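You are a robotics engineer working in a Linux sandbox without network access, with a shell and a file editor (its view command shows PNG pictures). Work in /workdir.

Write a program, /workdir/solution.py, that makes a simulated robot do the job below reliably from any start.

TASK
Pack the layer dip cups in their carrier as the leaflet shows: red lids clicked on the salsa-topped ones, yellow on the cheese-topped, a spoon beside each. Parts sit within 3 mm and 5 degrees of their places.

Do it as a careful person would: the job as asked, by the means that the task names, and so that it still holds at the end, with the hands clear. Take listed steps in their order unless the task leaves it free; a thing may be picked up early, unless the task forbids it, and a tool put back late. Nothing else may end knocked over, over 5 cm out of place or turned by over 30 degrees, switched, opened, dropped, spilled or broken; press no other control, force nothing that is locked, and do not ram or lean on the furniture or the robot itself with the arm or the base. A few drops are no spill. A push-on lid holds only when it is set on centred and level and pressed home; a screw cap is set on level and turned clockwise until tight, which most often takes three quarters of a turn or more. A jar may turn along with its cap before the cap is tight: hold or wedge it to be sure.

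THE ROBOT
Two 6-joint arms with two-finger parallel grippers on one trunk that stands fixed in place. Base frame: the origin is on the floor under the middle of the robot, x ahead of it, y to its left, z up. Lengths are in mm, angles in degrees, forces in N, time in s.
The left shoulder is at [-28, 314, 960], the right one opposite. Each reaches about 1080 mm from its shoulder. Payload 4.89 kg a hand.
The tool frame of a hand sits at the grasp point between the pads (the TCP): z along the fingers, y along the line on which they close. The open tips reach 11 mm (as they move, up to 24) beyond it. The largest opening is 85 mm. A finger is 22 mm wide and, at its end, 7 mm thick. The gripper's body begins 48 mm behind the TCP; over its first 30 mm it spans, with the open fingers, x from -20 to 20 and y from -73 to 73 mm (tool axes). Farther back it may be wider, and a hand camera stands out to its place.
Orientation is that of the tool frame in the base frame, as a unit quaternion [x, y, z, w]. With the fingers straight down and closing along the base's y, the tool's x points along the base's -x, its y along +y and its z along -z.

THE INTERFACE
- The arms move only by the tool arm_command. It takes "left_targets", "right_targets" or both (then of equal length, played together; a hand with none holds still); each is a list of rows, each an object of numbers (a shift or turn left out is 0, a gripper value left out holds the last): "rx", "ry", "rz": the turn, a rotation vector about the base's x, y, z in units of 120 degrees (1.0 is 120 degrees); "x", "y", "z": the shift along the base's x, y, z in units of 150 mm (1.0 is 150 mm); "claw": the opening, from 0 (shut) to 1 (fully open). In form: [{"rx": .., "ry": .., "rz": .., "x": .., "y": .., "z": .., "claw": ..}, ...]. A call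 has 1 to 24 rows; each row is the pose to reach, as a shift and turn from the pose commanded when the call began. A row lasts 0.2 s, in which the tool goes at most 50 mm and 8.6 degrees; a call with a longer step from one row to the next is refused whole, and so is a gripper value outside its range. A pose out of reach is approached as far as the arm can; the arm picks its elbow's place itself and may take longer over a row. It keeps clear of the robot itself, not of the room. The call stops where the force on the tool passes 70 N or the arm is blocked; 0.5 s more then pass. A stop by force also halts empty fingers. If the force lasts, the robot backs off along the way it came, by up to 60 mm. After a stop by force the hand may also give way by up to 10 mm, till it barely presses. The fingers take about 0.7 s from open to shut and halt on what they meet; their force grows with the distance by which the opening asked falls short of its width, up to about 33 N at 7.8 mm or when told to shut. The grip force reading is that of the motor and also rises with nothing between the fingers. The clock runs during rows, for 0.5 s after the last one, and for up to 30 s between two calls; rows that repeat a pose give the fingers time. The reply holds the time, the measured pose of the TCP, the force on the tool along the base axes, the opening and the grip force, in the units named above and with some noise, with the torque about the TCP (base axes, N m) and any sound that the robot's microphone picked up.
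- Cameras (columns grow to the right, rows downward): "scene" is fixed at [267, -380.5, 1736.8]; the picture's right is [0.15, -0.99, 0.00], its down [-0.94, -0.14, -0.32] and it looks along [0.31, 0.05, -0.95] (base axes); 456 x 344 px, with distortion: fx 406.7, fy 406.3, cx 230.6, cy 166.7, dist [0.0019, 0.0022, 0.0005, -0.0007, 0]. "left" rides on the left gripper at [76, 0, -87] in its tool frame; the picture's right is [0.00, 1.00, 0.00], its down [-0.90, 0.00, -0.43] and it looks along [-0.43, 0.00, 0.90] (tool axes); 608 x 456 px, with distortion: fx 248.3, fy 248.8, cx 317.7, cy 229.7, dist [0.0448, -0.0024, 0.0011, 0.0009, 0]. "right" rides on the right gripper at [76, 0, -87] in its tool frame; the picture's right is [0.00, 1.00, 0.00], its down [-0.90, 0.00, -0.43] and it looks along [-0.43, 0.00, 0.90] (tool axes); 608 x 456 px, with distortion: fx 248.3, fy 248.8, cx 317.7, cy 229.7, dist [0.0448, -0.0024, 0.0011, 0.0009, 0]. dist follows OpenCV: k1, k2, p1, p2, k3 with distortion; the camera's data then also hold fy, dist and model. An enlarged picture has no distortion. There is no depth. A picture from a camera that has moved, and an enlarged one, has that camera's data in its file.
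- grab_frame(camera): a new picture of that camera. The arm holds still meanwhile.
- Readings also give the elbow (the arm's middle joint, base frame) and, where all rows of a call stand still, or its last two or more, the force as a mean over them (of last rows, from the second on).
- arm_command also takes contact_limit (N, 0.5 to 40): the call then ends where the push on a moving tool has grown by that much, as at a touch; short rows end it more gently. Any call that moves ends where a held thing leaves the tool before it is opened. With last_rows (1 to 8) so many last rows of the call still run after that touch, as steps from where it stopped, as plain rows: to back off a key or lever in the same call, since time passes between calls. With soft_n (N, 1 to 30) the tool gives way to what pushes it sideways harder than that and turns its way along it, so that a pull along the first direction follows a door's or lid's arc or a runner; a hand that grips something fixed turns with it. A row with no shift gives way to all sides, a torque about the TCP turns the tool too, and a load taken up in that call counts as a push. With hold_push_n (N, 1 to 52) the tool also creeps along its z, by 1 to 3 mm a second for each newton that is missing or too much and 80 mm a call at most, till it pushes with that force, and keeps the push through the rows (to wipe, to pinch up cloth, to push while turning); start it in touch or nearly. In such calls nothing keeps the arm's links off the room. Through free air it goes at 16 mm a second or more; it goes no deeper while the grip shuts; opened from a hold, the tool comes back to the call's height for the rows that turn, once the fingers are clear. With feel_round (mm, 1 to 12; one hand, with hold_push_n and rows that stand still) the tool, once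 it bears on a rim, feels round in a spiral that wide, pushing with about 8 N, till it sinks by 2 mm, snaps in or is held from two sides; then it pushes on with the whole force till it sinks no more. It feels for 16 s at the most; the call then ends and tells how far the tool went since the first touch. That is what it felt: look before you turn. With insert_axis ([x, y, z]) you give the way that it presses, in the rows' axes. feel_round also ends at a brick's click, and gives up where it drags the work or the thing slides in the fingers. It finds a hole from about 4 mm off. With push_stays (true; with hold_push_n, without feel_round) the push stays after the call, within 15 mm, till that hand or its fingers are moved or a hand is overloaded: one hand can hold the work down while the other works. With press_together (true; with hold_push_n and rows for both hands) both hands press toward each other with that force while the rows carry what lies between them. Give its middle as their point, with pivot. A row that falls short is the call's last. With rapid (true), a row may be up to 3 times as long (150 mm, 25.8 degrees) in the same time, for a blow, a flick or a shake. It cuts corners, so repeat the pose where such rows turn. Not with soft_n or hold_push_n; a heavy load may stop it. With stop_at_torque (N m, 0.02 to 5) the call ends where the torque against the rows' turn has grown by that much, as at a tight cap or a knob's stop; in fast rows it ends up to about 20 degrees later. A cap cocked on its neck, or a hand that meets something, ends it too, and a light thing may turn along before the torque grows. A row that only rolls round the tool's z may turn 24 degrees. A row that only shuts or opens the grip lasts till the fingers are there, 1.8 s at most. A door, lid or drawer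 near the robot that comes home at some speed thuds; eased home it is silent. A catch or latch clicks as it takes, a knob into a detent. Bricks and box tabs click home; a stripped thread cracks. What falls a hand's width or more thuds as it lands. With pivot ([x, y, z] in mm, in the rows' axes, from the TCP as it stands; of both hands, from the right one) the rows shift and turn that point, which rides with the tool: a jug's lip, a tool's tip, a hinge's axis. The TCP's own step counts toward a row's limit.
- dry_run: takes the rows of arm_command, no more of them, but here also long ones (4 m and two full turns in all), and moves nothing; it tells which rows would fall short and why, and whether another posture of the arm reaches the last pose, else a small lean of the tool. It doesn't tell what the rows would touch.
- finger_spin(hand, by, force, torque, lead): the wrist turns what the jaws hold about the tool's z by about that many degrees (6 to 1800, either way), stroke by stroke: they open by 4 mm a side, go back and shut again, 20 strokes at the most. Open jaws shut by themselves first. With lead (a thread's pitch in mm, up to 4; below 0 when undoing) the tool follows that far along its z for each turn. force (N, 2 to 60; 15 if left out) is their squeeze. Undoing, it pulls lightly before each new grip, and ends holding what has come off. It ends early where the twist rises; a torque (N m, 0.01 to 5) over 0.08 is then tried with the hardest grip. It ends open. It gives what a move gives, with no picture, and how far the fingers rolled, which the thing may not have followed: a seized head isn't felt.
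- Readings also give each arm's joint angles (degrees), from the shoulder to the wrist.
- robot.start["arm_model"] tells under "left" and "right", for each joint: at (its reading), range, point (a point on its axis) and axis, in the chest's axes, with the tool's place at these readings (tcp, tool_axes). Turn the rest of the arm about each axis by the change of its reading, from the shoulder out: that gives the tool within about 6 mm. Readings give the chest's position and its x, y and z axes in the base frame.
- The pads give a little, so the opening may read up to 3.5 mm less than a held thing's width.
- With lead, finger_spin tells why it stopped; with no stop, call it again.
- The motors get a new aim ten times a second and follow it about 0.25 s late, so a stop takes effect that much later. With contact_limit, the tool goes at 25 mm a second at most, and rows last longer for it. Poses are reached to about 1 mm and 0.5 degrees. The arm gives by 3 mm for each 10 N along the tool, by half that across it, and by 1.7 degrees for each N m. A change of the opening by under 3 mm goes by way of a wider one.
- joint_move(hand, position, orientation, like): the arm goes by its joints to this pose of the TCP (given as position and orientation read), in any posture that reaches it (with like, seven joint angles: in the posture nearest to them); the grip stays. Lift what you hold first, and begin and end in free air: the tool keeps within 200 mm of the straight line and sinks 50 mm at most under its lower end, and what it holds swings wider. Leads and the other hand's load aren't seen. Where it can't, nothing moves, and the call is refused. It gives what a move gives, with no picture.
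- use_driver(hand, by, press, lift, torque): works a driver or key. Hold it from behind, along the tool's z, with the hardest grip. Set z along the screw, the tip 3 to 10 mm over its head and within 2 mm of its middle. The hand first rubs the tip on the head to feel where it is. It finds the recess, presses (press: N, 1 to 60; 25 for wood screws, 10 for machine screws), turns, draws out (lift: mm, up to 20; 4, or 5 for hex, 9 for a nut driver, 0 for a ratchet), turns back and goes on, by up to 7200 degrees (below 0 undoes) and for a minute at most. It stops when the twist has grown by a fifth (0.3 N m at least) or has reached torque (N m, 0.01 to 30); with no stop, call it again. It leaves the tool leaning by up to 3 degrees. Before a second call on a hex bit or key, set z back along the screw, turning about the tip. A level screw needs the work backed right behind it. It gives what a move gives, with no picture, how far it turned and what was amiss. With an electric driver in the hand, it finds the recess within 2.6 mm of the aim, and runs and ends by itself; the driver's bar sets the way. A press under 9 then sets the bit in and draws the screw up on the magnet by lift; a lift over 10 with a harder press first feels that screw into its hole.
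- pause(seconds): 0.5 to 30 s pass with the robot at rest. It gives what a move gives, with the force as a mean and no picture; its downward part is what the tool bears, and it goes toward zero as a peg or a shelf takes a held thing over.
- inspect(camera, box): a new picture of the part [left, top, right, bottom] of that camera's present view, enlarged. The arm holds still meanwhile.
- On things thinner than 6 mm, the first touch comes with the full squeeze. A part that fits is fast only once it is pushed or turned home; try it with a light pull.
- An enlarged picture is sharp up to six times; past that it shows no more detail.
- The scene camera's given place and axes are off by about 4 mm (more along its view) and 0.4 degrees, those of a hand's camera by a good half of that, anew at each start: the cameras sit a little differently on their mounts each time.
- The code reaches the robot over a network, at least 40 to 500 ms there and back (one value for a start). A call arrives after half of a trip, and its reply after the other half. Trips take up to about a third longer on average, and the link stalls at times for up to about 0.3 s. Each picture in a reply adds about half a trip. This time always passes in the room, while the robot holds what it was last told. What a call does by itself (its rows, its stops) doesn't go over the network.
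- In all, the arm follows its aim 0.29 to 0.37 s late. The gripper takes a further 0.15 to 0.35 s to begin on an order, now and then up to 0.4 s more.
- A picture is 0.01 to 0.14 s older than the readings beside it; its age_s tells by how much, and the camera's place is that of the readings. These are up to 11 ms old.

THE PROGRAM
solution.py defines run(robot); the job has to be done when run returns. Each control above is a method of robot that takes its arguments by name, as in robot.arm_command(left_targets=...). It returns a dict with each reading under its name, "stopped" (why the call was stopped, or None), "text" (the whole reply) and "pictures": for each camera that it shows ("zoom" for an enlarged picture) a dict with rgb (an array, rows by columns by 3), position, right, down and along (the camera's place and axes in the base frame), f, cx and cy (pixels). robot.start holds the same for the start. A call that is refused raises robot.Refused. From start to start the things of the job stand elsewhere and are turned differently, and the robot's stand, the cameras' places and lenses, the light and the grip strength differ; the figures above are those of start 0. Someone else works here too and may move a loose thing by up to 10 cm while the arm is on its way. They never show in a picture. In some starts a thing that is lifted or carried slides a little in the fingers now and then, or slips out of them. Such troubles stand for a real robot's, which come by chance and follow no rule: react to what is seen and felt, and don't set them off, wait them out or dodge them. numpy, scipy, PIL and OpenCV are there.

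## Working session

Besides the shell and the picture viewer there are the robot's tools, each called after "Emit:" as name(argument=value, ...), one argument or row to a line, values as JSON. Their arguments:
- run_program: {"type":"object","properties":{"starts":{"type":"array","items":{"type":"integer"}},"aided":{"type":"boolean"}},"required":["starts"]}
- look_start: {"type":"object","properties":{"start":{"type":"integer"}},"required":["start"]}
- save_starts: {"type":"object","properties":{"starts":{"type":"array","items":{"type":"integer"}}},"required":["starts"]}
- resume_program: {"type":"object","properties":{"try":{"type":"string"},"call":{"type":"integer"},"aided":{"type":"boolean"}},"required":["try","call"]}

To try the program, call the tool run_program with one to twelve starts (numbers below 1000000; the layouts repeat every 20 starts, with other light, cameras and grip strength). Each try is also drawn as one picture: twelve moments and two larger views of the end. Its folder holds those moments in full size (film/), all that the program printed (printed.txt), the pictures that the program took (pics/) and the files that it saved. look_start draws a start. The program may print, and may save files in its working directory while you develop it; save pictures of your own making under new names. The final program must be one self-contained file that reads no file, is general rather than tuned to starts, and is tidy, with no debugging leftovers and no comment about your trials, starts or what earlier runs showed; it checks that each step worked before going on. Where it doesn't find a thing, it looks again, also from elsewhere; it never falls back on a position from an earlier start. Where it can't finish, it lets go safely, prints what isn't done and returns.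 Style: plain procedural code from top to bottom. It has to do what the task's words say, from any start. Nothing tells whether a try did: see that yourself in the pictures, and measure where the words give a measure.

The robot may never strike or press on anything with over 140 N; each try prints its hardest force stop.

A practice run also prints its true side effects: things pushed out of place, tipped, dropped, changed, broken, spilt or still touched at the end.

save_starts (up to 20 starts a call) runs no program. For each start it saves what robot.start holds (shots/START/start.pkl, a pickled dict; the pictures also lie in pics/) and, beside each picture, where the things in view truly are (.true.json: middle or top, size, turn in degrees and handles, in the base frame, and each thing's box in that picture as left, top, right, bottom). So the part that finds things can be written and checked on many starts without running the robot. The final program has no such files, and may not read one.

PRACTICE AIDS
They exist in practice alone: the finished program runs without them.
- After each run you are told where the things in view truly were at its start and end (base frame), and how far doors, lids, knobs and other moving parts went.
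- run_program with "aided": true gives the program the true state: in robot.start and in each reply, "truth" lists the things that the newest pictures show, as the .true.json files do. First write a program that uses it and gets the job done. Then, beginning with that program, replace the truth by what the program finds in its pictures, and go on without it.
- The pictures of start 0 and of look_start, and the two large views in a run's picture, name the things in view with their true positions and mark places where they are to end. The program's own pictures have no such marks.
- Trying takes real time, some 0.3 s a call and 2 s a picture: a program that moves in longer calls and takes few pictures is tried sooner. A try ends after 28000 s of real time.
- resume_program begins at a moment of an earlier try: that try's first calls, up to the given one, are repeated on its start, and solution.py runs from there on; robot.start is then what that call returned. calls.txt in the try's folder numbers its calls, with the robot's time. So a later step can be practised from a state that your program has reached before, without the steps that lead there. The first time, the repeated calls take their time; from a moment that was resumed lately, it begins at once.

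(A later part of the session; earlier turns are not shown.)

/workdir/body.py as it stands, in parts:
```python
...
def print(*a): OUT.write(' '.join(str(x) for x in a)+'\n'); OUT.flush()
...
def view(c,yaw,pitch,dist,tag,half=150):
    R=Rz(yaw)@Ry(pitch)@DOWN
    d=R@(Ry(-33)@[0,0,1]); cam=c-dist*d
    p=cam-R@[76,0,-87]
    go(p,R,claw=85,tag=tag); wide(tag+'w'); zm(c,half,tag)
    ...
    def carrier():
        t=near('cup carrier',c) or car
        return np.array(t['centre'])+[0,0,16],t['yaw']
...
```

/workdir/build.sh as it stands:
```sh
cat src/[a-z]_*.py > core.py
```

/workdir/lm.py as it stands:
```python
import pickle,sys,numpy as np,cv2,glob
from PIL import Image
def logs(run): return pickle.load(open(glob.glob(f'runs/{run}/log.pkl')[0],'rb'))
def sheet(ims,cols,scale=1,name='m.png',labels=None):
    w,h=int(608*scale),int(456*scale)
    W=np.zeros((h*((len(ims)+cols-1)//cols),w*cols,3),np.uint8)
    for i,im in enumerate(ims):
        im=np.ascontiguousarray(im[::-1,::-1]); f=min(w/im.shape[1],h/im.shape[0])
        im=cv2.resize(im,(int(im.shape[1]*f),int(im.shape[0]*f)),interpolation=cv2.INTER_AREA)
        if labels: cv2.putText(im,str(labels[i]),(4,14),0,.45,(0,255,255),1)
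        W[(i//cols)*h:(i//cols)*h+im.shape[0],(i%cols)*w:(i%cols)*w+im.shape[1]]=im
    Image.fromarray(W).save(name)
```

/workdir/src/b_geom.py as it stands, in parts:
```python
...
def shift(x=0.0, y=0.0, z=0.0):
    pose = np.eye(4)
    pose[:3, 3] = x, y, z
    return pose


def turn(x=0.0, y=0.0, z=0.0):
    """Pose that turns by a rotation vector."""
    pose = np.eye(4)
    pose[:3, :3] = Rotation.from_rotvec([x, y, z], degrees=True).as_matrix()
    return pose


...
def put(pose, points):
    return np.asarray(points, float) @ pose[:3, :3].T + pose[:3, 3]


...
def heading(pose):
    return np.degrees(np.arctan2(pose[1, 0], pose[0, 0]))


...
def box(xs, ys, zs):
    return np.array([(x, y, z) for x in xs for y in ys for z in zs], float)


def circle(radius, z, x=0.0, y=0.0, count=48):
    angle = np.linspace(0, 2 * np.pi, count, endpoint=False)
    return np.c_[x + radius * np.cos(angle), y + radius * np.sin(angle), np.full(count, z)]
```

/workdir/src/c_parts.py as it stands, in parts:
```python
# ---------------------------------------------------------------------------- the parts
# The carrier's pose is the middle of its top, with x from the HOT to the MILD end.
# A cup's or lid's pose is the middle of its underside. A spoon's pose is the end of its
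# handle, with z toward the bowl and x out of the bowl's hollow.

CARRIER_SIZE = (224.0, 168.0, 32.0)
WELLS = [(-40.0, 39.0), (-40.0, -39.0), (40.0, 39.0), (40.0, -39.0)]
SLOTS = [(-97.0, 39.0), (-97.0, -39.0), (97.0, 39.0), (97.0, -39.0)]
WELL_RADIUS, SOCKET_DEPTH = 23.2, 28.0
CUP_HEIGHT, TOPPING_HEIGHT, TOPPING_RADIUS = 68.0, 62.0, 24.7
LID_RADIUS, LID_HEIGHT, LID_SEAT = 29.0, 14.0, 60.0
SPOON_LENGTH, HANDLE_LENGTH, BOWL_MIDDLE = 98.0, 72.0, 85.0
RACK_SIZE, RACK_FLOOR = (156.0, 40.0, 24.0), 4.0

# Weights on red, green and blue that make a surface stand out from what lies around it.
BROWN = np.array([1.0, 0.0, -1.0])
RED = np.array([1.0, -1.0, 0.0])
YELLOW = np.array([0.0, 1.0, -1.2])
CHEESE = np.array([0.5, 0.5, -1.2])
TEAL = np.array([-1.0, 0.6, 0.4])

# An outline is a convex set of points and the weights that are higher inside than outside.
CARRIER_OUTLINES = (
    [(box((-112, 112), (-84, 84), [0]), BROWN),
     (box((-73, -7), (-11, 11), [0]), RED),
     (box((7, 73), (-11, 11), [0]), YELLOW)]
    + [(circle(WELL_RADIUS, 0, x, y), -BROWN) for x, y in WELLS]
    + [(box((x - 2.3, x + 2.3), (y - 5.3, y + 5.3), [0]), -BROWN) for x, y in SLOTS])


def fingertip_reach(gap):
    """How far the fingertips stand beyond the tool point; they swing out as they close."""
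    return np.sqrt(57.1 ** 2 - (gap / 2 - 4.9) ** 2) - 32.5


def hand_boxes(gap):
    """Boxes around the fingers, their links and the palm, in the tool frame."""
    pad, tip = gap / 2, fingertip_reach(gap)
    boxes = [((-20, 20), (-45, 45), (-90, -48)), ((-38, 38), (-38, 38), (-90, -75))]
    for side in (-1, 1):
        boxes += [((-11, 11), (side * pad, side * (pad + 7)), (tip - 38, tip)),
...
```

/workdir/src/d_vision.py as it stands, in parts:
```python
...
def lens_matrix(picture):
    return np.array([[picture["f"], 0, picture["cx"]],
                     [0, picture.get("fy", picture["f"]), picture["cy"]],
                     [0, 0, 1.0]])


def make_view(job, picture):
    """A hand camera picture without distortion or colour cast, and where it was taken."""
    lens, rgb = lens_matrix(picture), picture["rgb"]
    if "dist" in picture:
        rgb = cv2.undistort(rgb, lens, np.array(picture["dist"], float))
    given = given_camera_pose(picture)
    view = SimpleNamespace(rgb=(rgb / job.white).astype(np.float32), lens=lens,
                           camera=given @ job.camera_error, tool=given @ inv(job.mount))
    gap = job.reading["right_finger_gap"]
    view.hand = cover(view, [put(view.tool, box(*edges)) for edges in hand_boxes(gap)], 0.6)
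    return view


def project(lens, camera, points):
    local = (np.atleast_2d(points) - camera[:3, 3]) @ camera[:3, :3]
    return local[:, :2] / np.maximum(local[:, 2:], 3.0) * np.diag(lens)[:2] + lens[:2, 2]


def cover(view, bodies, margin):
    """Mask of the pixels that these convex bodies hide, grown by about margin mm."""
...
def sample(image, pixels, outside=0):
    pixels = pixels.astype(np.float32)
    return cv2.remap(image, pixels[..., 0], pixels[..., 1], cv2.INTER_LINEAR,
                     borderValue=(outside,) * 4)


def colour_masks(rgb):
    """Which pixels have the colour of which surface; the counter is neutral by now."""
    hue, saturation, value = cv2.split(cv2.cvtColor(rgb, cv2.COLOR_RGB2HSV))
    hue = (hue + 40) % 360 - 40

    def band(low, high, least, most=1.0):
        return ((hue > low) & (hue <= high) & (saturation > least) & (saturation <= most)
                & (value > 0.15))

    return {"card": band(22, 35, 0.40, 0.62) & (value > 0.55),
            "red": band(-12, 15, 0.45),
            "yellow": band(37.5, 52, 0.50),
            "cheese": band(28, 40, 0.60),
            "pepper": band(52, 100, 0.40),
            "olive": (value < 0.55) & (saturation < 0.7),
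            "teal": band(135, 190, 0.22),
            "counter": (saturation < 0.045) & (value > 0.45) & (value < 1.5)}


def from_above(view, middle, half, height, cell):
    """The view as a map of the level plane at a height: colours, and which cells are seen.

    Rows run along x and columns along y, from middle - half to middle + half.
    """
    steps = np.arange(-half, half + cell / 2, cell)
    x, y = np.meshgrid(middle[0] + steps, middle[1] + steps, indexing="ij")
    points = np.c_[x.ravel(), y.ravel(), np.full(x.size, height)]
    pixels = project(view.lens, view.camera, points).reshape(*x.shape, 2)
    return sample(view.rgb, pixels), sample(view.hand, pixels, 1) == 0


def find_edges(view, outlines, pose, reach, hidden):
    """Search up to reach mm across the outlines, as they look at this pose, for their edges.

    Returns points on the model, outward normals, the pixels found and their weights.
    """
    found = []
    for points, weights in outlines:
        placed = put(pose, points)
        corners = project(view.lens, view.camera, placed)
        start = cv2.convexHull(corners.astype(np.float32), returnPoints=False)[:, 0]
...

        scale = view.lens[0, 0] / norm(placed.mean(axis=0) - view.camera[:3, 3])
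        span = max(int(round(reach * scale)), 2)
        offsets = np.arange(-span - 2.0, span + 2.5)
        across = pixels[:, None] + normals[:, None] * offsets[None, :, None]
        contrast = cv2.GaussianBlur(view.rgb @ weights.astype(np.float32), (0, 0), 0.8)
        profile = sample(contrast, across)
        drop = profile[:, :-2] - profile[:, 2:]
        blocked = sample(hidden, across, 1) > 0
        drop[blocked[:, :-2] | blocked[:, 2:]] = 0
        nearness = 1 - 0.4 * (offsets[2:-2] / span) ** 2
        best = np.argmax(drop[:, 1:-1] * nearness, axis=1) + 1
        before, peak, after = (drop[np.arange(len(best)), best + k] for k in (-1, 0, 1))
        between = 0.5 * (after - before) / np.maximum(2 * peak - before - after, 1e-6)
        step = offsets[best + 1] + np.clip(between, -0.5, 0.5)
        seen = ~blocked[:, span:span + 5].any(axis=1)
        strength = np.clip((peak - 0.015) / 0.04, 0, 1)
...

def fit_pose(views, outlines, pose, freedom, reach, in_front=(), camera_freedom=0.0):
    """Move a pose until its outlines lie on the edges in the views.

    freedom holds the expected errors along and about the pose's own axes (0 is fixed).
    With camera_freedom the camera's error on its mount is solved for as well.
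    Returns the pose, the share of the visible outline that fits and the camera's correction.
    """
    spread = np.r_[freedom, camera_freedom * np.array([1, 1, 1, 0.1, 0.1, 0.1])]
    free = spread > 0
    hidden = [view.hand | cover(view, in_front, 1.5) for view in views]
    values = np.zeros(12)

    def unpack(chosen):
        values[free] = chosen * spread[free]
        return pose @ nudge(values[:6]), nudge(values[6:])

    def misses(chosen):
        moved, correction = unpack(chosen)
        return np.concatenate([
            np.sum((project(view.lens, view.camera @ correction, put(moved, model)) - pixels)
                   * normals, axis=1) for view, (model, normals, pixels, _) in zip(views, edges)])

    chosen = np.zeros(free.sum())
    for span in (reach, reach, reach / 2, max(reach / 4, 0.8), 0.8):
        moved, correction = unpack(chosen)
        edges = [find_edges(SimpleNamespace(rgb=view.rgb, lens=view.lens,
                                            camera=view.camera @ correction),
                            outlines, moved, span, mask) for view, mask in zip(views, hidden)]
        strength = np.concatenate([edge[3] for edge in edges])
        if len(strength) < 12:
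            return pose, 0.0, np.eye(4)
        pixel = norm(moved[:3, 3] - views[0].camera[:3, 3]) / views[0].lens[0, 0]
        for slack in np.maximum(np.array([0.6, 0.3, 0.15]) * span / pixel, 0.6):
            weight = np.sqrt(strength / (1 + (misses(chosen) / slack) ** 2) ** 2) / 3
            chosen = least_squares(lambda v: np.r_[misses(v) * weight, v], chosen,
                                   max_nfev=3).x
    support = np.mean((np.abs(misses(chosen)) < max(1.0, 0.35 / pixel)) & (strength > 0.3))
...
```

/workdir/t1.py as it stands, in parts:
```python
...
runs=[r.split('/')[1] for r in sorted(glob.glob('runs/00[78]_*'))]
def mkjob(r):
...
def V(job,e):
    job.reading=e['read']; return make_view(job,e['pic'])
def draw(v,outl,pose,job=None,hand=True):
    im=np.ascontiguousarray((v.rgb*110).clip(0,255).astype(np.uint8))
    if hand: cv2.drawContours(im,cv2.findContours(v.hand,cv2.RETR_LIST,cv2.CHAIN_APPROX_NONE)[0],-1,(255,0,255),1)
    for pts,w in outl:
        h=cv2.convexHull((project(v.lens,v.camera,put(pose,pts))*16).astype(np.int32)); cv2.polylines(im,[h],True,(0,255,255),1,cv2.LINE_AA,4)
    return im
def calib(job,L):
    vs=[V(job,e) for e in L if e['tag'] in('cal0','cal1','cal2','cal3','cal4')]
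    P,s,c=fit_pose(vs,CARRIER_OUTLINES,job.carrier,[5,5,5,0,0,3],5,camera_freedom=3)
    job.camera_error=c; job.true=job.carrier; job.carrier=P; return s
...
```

```bash
cd /workdir && python - <<'EOF'
import re
s=open('src/b_geom.py').read()
s+='''def patch(xs, ys, z):
    """Points that fill a level rectangle."""
    return box(np.arange(xs[0], xs[1] + 1, 2), np.arange(ys[0], ys[1] + 1, 2), [z])


def disc(radius, z):
    points = patch((-radius, radius), (-radius, radius), z)
    return points[norm(points[:, :2], axis=1) <= radius]


def frame(half_x, half_y, z):
    """Points along the sides of a level rectangle."""
    points = patch((-half_x, half_x), (-half_y, half_y), z)
    return points[(np.abs(points[:, 0]) > half_x - 3) | (np.abs(points[:, 1]) > half_y - 3)]


'''
open('src/b_geom.py','w').write(s)

open('src/c_parts.py','w').write('''# ---------------------------------------------------------------------------- the parts
# The carrier's and the spoon rack's pose is the middle of the top; x runs from the HOT to
# the MILD end, and along the rack. A cup's or lid's pose is the middle of its underside.
# A spoon's pose is the end of its handle, with z toward the bowl and x out of its hollow.

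CARRIER_HEIGHT, SOCKET_DEPTH = 32.0, 28.0
WELLS = [(-40.0, 39.0), (-40.0, -39.0), (40.0, 39.0), (40.0, -39.0)]
SLOTS = [(-97.0, 39.0), (-97.0, -39.0), (97.0, 39.0), (97.0, -39.0)]
CUP_HEIGHT, TOPPING_HEIGHT = 68.0, 62.0
LID_HEIGHT, LID_SEAT = 14.0, 60.0
SPOON_LENGTH, BOWL_MIDDLE = 98.0, 85.0
RACK_HEIGHT, RACK_DEPTH = 24.0, 20.0
RACK_SLOTS = [-57.0, -19.0, 19.0, 57.0]

# Weights on red, green and blue that make a surface stand out from what lies around it.
BROWN = np.array([1.0, 0.0, -1.0])
RED = np.array([1.0, -1.0, 0.0])
YELLOW = np.array([0.0, 1.0, -1.2])
CHEESE = np.array([0.5, 0.5, -1.2])
TEAL = np.array([-1.0, 0.6, 0.4])
BRIGHT = np.array([0.4, 0.4, 0.2])

# An outline is a convex set of points and the weights that are higher inside than outside.
OUTLINES = {
    "carrier": [(box((-112, 112), (-84, 84), [0]), BROWN),
                (box((-73, -7), (-11, 11), [0]), RED),
                (box((7, 73), (-11, 11), [0]), YELLOW)]
    + [(circle(23.2, 0, x, y), -BROWN) for x, y in WELLS]
    + [(box((x - 2.3, x + 2.3), (y - 5.3, y + 5.3), [0]), -BROWN) for x, y in SLOTS],
    "rack": [(box((-78, 78), (-20, 20), [0]), BRIGHT)],
    "salsa cup": [(circle(24.7, TOPPING_HEIGHT), RED + 0.5 * CHEESE)],
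    "cheese cup": [(circle(24.7, TOPPING_HEIGHT), CHEESE)],
    "red lid": [(np.r_[circle(29, 0), circle(29, LID_HEIGHT)], RED)],
    "yellow lid": [(np.r_[circle(29, 0), circle(29, LID_HEIGHT)], YELLOW)],
}

# A pattern tells a thing by zones: level points, their colours and the least share of them.
PATTERNS = {
    "carrier": [(frame(106, 78, 0), ["card"], 0.55),
                (frame(120, 92, 0), ["not card"], 0.5),
                (patch((-70, -10), (-8, 8), 0), ["red"], 0.0),
                (patch((10, 70), (-8, 8), 0), ["golden"], 0.0)],
    "rack": [(frame(74, 16, 0), ["white", "teal"], 0.7),
             (frame(84, 26, 0), ["not white"], 0.5),
             (box(RACK_SLOTS, np.arange(-6, 7), [20]), ["teal"], 0.02)],
    "salsa cup": [(disc(22, TOPPING_HEIGHT), ["red", "pepper"], 0.65),
                  (disc(20, TOPPING_HEIGHT), ["pepper"], 0.15),
                  (circle(22, TOPPING_HEIGHT), ["red"], 0.4)],
    "cheese cup": [(disc(22, TOPPING_HEIGHT), ["golden", "olive"], 0.8),
                   (disc(16, TOPPING_HEIGHT), ["olive"], 0.15),
                   (circle(22, TOPPING_HEIGHT), ["golden"], 0.7),
                   (circle(30, TOPPING_HEIGHT), ["not golden"], 0.5)],
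    "red lid": [(disc(26, LID_HEIGHT), ["red"], 0.88),
                (circle(36, LID_HEIGHT), ["not red"], 0.6)],
    "yellow lid": [(disc(26, LID_HEIGHT), ["golden"], 0.88),
                   (disc(14, LID_HEIGHT), ["golden"], 0.9),
                   (circle(36, LID_HEIGHT), ["not golden"], 0.6)],
}


def fingertip_reach(gap):
    """How far the fingertips stand beyond the tool point; they swing out as they close."""
    return np.sqrt(57.1 ** 2 - (gap / 2 - 4.9) ** 2) - 32.5


def hand_boxes(gap):
    """Boxes around the fingers, their links and the palm, in the tool frame."""
    pad, tip = gap / 2, fingertip_reach(gap)
    boxes = [((-20, 20), (-45, 45), (-90, -48)), ((-38, 38), (-38, 38), (-90, -75))]
    for side in (-1, 1):
        boxes += [((-11, 11), (side * pad, side * (pad + 7)), (tip - 38, tip)),
                  ((-8, 8), (side * pad, side * (pad + 16)), (tip - 38, tip - 8)),
                  ((-20, 20), (side * pad, side * (pad + 20)), (tip - 55, tip - 38)),
                  ((-20, 20), (side * min(pad, 20), side * max(pad + 32, 62)), (-90, tip - 45))]
    return boxes


''')

s=open('src/d_vision.py').read()
s=s.replace('''    lens, rgb = lens_matrix(picture), picture["rgb"]
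    if "dist" in picture:
        rgb = cv2.undistort(rgb, lens, np.array(picture["dist"], float))
''','''    lens, rgb = lens_matrix(picture), picture["rgb"]
    filled = np.full(rgb.shape[:2], 255, np.uint8)
    if "dist" in picture:
        rgb, filled = (cv2.undistort(image, lens, np.array(picture["dist"], float))
                       for image in (rgb, filled))
''')
s=s.replace('''    view.hand = cover(view, [put(view.tool, box(*edges)) for edges in hand_boxes(gap)], 0.6)
''','''    hand = [put(view.tool, box(*edges)) for edges in hand_boxes(gap)]
    view.hidden = cover(view, hand, 0.6) | (filled < 255)
''')
a=s.index('def colour_masks'); b=s.index('def find_edges')
s=s[:a]+'''def colour_masks(rgb):
    """Which pixels have the colour of which surface; the counter is neutral by now."""
    hue, saturation, value = cv2.split(cv2.cvtColor(rgb, cv2.COLOR_RGB2HSV))
    hue = (hue + 40) % 360 - 40
    warmth = (rgb[..., 0] - rgb[..., 2]) / np.maximum(value, 0.01)

    def band(low, high, least, most=1.0):
        return ((hue > low) & (hue <= high) & (saturation > least) & (saturation <= most)
                & (value > 0.15))

    masks = {"card": band(22, 35, 0.40, 0.61) & (value > 0.5),
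             "red": band(-12, 16, 0.45),
             "golden": band(28, 52, 0.58),
             "pepper": band(45, 100, 0.40),
             "olive": (value < 0.7) & (saturation < 0.7),
             "teal": band(135, 190, 0.22),
             "white": (saturation < 0.15) & (value > 1.4),
             "counter": (saturation < 0.1) & (warmth < 0.04) & (value > 0.45) & (value < 1.45)}
    masks.update({"not " + name: ~mask for name, mask in masks.items()})
    return masks


def level_grid(middle, half, height):
    """The cells of a square map, with rows along x and columns along y."""
    steps = np.arange(-half, half + 1, CELL)
    return box(middle[0] + steps, middle[1] + steps, [height]).reshape(len(steps), -1, 3)


def from_above(view, image, grid):
    """The values of an image of this view at the cells of a map, and which cells are seen."""
    pixels = project(view.lens, view.camera, grid.reshape(-1, 3)).reshape(*grid.shape[:2], 2)
    return sample(image.astype(np.float32), pixels), sample(view.hidden, pixels, 1) == 0


def search(view, kind, around, half, yaws=(0,)):
    """Level poses within half mm of a pose, and at its height, where a kind of thing shows.

    The best match comes first.
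    """
    masks = colour_masks(view.rgb)
    x, y, z = around[:3, 3]
    border = int(max(norm(zone[0][:, :2], axis=1).max() for zone in PATTERNS[kind]) / CELL) + 1
    totals = 0.0
    for points, colours, least in PATTERNS[kind]:
        grid = level_grid((x, y), half + border * CELL, z + points[0, 2])
        shown, seen = from_above(view, np.any([masks[name] for name in colours], axis=0), grid)
        shares = []
        for yaw in yaws:
            cells = np.round(put(turn(z=yaw), points)[:, :2] / CELL).astype(int) + border
            stamp = np.zeros((2 * border + 1,) * 2, np.float32)
            np.add.at(stamp, tuple(cells.T), 1 / len(cells))
            hits, looks = (cv2.matchTemplate(layer.astype(np.float32), stamp, cv2.TM_CCORR)
                           for layer in (shown * seen, seen))
            shares.append(hits / np.maximum(looks, 0.7))
        totals = totals + np.where(np.array(shares) > least - 1e-3, shares, -np.inf)

    grid = level_grid((x, y), half, z)
    poses = []
    while totals.max() > 0:
        which, row, column = np.unravel_index(np.argmax(totals), totals.shape)
        poses.append(shift(*grid[row, column]) @ turn(z=yaws[which]))
        totals[:, norm(grid - grid[row, column], axis=2) < border * CELL] = -np.inf
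    return poses


'''+s[b:]
s=s.replace("def find_edges(view, outlines, pose, reach, hidden):","def find_edges(view, outlines, pose, reach):").replace("sample(hidden, across, 1)","sample(view.hidden, across, 1)")
s=s.replace("reach, in_front=(), camera_freedom=0.0)","reach, camera_freedom=0.0)").replace('''    hidden = [view.hand | cover(view, in_front, 1.5) for view in views]
''','')
s=s.replace('''        edges = [find_edges(SimpleNamespace(rgb=view.rgb, lens=view.lens,
                                            camera=view.camera @ correction),
                            outlines, moved, span, mask) for view, mask in zip(views, hidden)]
''','''        edges = [find_edges(SimpleNamespace(**{**vars(view), "camera": view.camera @ correction}),
                            outlines, moved, span) for view in views]
''')
s=s.replace('''seeing

''','''seeing

CELL = 3.0  # mm to a cell of the maps

''',1)
open('src/d_vision.py','w').write(s)
s=open('t1.py').read().replace('v.hand','v.hidden').replace('CARRIER_OUTLINES',"OUTLINES['carrier']")
open('t1.py','w').write(s)
EOF
sh build.sh
cat > t2.py <<'EOF'
from t1 import *
import collections
NM={'salsa cup':'hot dip cup','cheese cup':'mild dip cup','red lid':'red cup lid','yellow lid':'yellow cup lid'}
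stat=collections.Counter(); T=collections.defaultdict(float)
for r in runs:
    job,L=mkjob(r); calib(job,L)
    for i,e in enumerate(L):
        if e['tag'] not in('survey','cal0w','cal1w','cal2w','cal3w','cupw','lidw'): continue
        v=V(job,e)
        if e['tag']=='survey':
            t=time.time(); c=search(v,'carrier',shift(560,-280,772),330,np.arange(-180,180,5)); T['car']+=time.time()-t
            print(r,'carrier',[(p[:2,3]-job.carrier[:2,3],round(heading(p)-heading(job.carrier))) for p in c])
        if e['tag'] in('survey','cal0w'):
            t=time.time(); c=search(v,'rack',shift(560,-280,764),360,np.arange(-180,0,5)); T['rack']+=time.time()-t
            sp=[t for t in L[0]['truth'] if t['name']=='tasting spoon']; m=np.mean([t['centre'][:2] for t in sp],0)
            print(r,'   rack',[(p[:2,3]-m,round(heading(p)-sp[0]['yaw'])) for p in c])
        for k,n in NM.items():
            t=time.time(); c=search(v,k,shift(560,-280,740),390); T[k]+=time.time()-t
            tr=[np.array(t['centre']) for t in e['truth'] if t['name']==n]
            for p in c:
                d=min([norm(p[:2,3]-t[:2]) for t in tr]+[999])
                if d<9: stat[k,e['tag'],'ok']+=1
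                else: stat[k,e['tag'],'false']+=1; print('      false',r,i,e['tag'],k,p[:2,3],round(d))
            for t in tr:
                if min([norm(p[:2,3]-t[:2]) for p in c]+[999])>=9: stat[k,e['tag'],'miss']+=1
for k in sorted(stat): print(k,stat[k])
print(T)
EOF
python t2.py
```

```text
007_start0 carrier [(array([-1.48,  1.05]), 0)]
007_start0    rack [(array([ 1. , -3.5]), -2)]
007_start0    rack [(array([-2. ,  2.5]), -2)]
      false 007_start0 3 cal1w yellow lid [ 746. -577.] 17
007_start15 carrier [(array([-1.6 ,  0.31]), -1)]
007_start15    rack [(array([ 0.75, -1.75]), -1)]
007_start15    rack [(array([-2.25,  4.25]), -1)]
      false 007_start15 1 cal0w yellow lid [719. -19.] 414
      false 007_start15 3 cal1w red lid [ 674. -514.] 11
      false 007_start15 3 cal1w yellow lid [ 782. -424.] 9
      false 007_start15 7 cal3w red lid [ 692. -412.] 11
      false 007_start15 7 cal3w yellow lid [ 788. -415.] 12
007_start9 carrier [(array([0.24, 1.2 ]), 0)]
007_start9    rack [(array([-3., -8.]), -1)]
007_start9    rack [(array([-3., -2.]), -1)]
      false 007_start9 1 cal0w yellow lid [ 629. -103.] 422
      false 007_start9 3 cal1w red lid [ 716. -598.] 24
      false 007_start9 42 lidw yellow lid [ 509. -520.] 12
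008_start1 carrier [(array([-2.02, -0.48]), 0)]
008_start1    rack [(array([-1.5, -7. ]), 2)]
008_start1    rack [(array([-1.5,  8. ]), 2)]
      false 008_start1 1 cal0w yellow lid [ 728. -103.] 339
      false 008_start1 3 cal1w yellow lid [ 836. -538.] 20
      false 008_start1 35 lidw yellow lid [ 839. -547.] 15
      false 008_start1 42 lidw yellow lid [ 842. -541.] 13
008_start13 carrier [(array([-1.39, -0.08]), 1)]
008_start13    rack [(array([-3.75, -8.  ]), -1)]
008_start13    rack [(array([-3.75, -2.  ]), -1)]
      false 008_start13 1 cal0w yellow lid [599. -16.] 433
      false 008_start13 1 cal0w yellow lid [482.   8.] 490
      false 008_start13 3 cal1w yellow lid [ 665. -436.] 12
      false 008_start13 11 cupw yellow lid [929.  17.] 525
008_start16 carrier [(array([-1.4, -1.8]), -2)]
008_start16    rack [(array([-0.25, -5.  ]), 1)]
008_start16    rack [(array([-0.25,  4.  ]), 1)]
      false 008_start16 1 cal0w yellow lid [737. -37.] 438
      false 008_start16 1 cal0w yellow lid [ 812. -496.] 12
      false 008_start16 3 cal1w yellow lid [ 812. -487.] 17
      false 008_start16 42 lidw yellow lid [ 809. -499.] 15
008_start17 carrier [(array([-1.05, -0.91]), -1)]
008_start17    rack [(array([ 1.5 , -1.75]), 0)]
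008_start17    rack [(array([-1.5 ,  1.25]), 0)]
      false 008_start17 1 cal0w yellow lid [731. -37.] 445
      false 008_start17 35 lidw red lid [ 551. -406.] 10
008_start18 carrier [(array([-3.99, -0.71]), -2)]
008_start18    rack [(array([ 0.5 , -5.75]), -1)]
008_start18    rack [(array([-2.5 ,  0.25]), -1)]
      false 008_start18 1 cal0w yellow lid [611. -22.] 393
      false 008_start18 5 cal2w red lid [ 656. -502.] 10
008_start19 carrier [(array([-1.39, -0.38]), -1)]
008_start19    rack []
008_start19    rack [(array([-1.  ,  3.25]), 1)]
      false 008_start19 1 cal0w yellow lid [371.   2.] 393
      false 008_start19 1 cal0w yellow lid [488. -22.] 429
      false 008_start19 7 cal3w red lid [ 461. -415.] 13
008_start2 carrier [(array([-1.53, -0.13]), -2)]
008_start2    rack [(array([ 2.5 , -6.75]), -1)]
008_start2    rack [(array([-0.5 , 11.25]), 4)]
      false 008_start2 3 cal1w yellow lid [ 596. -535.] 10
008_start4 carrier [(array([-0.99, -1.63]), 0)]
008_start4    rack [(array([-1.25, -7.  ]), -3)]
008_start4    rack [(array([-1.25, -1.  ]), -3)]
      false 008_start4 3 cal1w red lid [ 527. -520.] 15
      false 008_start4 5 cal2w yellow lid [ 656. -550.] 10
      false 008_start4 7 cal3w red lid [ 629. -448.] 18
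008_start7 carrier [(array([ 0.59, -0.83]), 0)]
008_start7    rack [(array([-0.25, -7.  ]), 1)]
008_start7    rack [(array([-3.25,  5.  ]), 1)]
      false 008_start7 5 cal2w red lid [ 554. -592.] 10
      false 008_start7 11 cupw yellow lid [911. -19.] 500
      false 008_start7 35 lidw yellow lid [ 401. -613.] 10
008_start8 carrier [(array([-0.72, -2.23]), -2)]
008_start8    rack [(array([ 0.25, -5.25]), -2)]
008_start8    rack [(array([ 0.25, -2.25]), -2)]
      false 008_start8 3 cal1w red lid [ 530. -541.] 9
      false 008_start8 5 cal2w yellow lid [ 647. -568.] 9
('cheese cup', 'cal0w', 'miss') 11
('cheese cup', 'cal0w', 'ok') 15
('cheese cup', 'cal1w', 'miss') 10
('cheese cup', 'cal1w', 'ok') 16
('cheese cup', 'cal2w', 'miss') 26
('cheese cup', 'cal3w', 'miss') 19
('cheese cup', 'cal3w', 'ok') 7
('cheese cup', 'cupw', 'miss') 55
('cheese cup', 'cupw', 'ok') 49
('cheese cup', 'lidw', 'miss') 104
('cheese cup', 'survey', 'miss') 26
('red lid', 'cal0w', 'miss') 2
('red lid', 'cal0w', 'ok') 24
('red lid', 'cal1w', 'false') 4
('red lid', 'cal1w', 'miss') 9
('red lid', 'cal1w', 'ok') 17
('red lid', 'cal2w', 'false') 2
('red lid', 'cal2w', 'miss') 7
('red lid', 'cal2w', 'ok') 19
('red lid', 'cal3w', 'false') 3
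('red lid', 'cal3w', 'miss') 25
('red lid', 'cal3w', 'ok') 1
('red lid', 'cupw', 'miss') 104
('red lid', 'lidw', 'false') 1
('red lid', 'lidw', 'miss') 76
('red lid', 'lidw', 'ok') 28
('red lid', 'survey', 'miss') 1
('red lid', 'survey', 'ok') 25
('salsa cup', 'cal0w', 'miss') 18
('salsa cup', 'cal0w', 'ok') 8
('salsa cup', 'cal1w', 'miss') 22
('salsa cup', 'cal1w', 'ok') 4
('salsa cup', 'cal2w', 'miss') 26
('salsa cup', 'cal3w', 'miss') 10
('salsa cup', 'cal3w', 'ok') 16
('salsa cup', 'cupw', 'miss') 74
('salsa cup', 'cupw', 'ok') 30
('salsa cup', 'lidw', 'miss') 104
('salsa cup', 'survey', 'miss') 26
('yellow lid', 'cal0w', 'false') 11
('yellow lid', 'cal0w', 'miss') 8
('yellow lid', 'cal0w', 'ok') 18
('yellow lid', 'cal1w', 'false') 6
('yellow lid', 'cal1w', 'miss') 14
('yellow lid', 'cal1w', 'ok') 11
('yellow lid', 'cal2w', 'false') 2
('yellow lid', 'cal2w', 'miss') 5
('yellow lid', 'cal2w', 'ok') 20
('yellow lid', 'cal3w', 'false') 1
('yellow lid', 'cal3w', 'miss') 23
('yellow lid', 'cal3w', 'ok') 2
('yellow lid', 'cupw', 'false') 2
('yellow lid', 'cupw', 'miss') 100
('yellow lid', 'lidw', 'false') 5
('yellow lid', 'lidw', 'miss') 56
('yellow lid', 'lidw', 'ok') 48
('yellow lid', 'survey', 'miss') 6
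('yellow lid', 'survey', 'ok') 20
defaultdict(<class 'float'>, {'car': 18.749088764190674, 'rack': 15.38178014755249, 'salsa cup': 29.257553815841675, 'cheese cup': 37.97799372673035, 'red lid': 23.177298545837402, 'yellow lid': 30.918153285980225})
```

```bash
cd /workdir && cat > t3.py <<'EOF'
from t1 import *
COL={'card':(150,100,40),'red':(255,0,0),'golden':(255,220,0),'pepper':(0,200,0),'olive':(80,0,120),'teal':(0,255,255),'white':(255,255,255),'counter':(100,110,130)}
def paint(v):
    m=colour_masks(v.rgb); im=np.zeros(v.rgb.shape,np.uint8)
    for k in ('olive','counter','card','golden','red','pepper','teal','white'): im[m[k]]=COL[k]
    im[v.hidden>0]//=3
    return im
if __name__=='__main__':
  ims=[]
  for r in runs[:6]:
    job,L=mkjob(r); calib(job,L)
    v=V(job,L[0]); a=draw(v,[],job.carrier); b=paint(v)
    ims+=[cv2.resize(x[120:348,200:504],None,fx=2,fy=2,interpolation=cv2.INTER_NEAREST) for x in (a,b)]+[paint(V(job,L[1]))]
  sheet(ims[:12],3)
EOF
python t3.py
```

```text
(no output)
```

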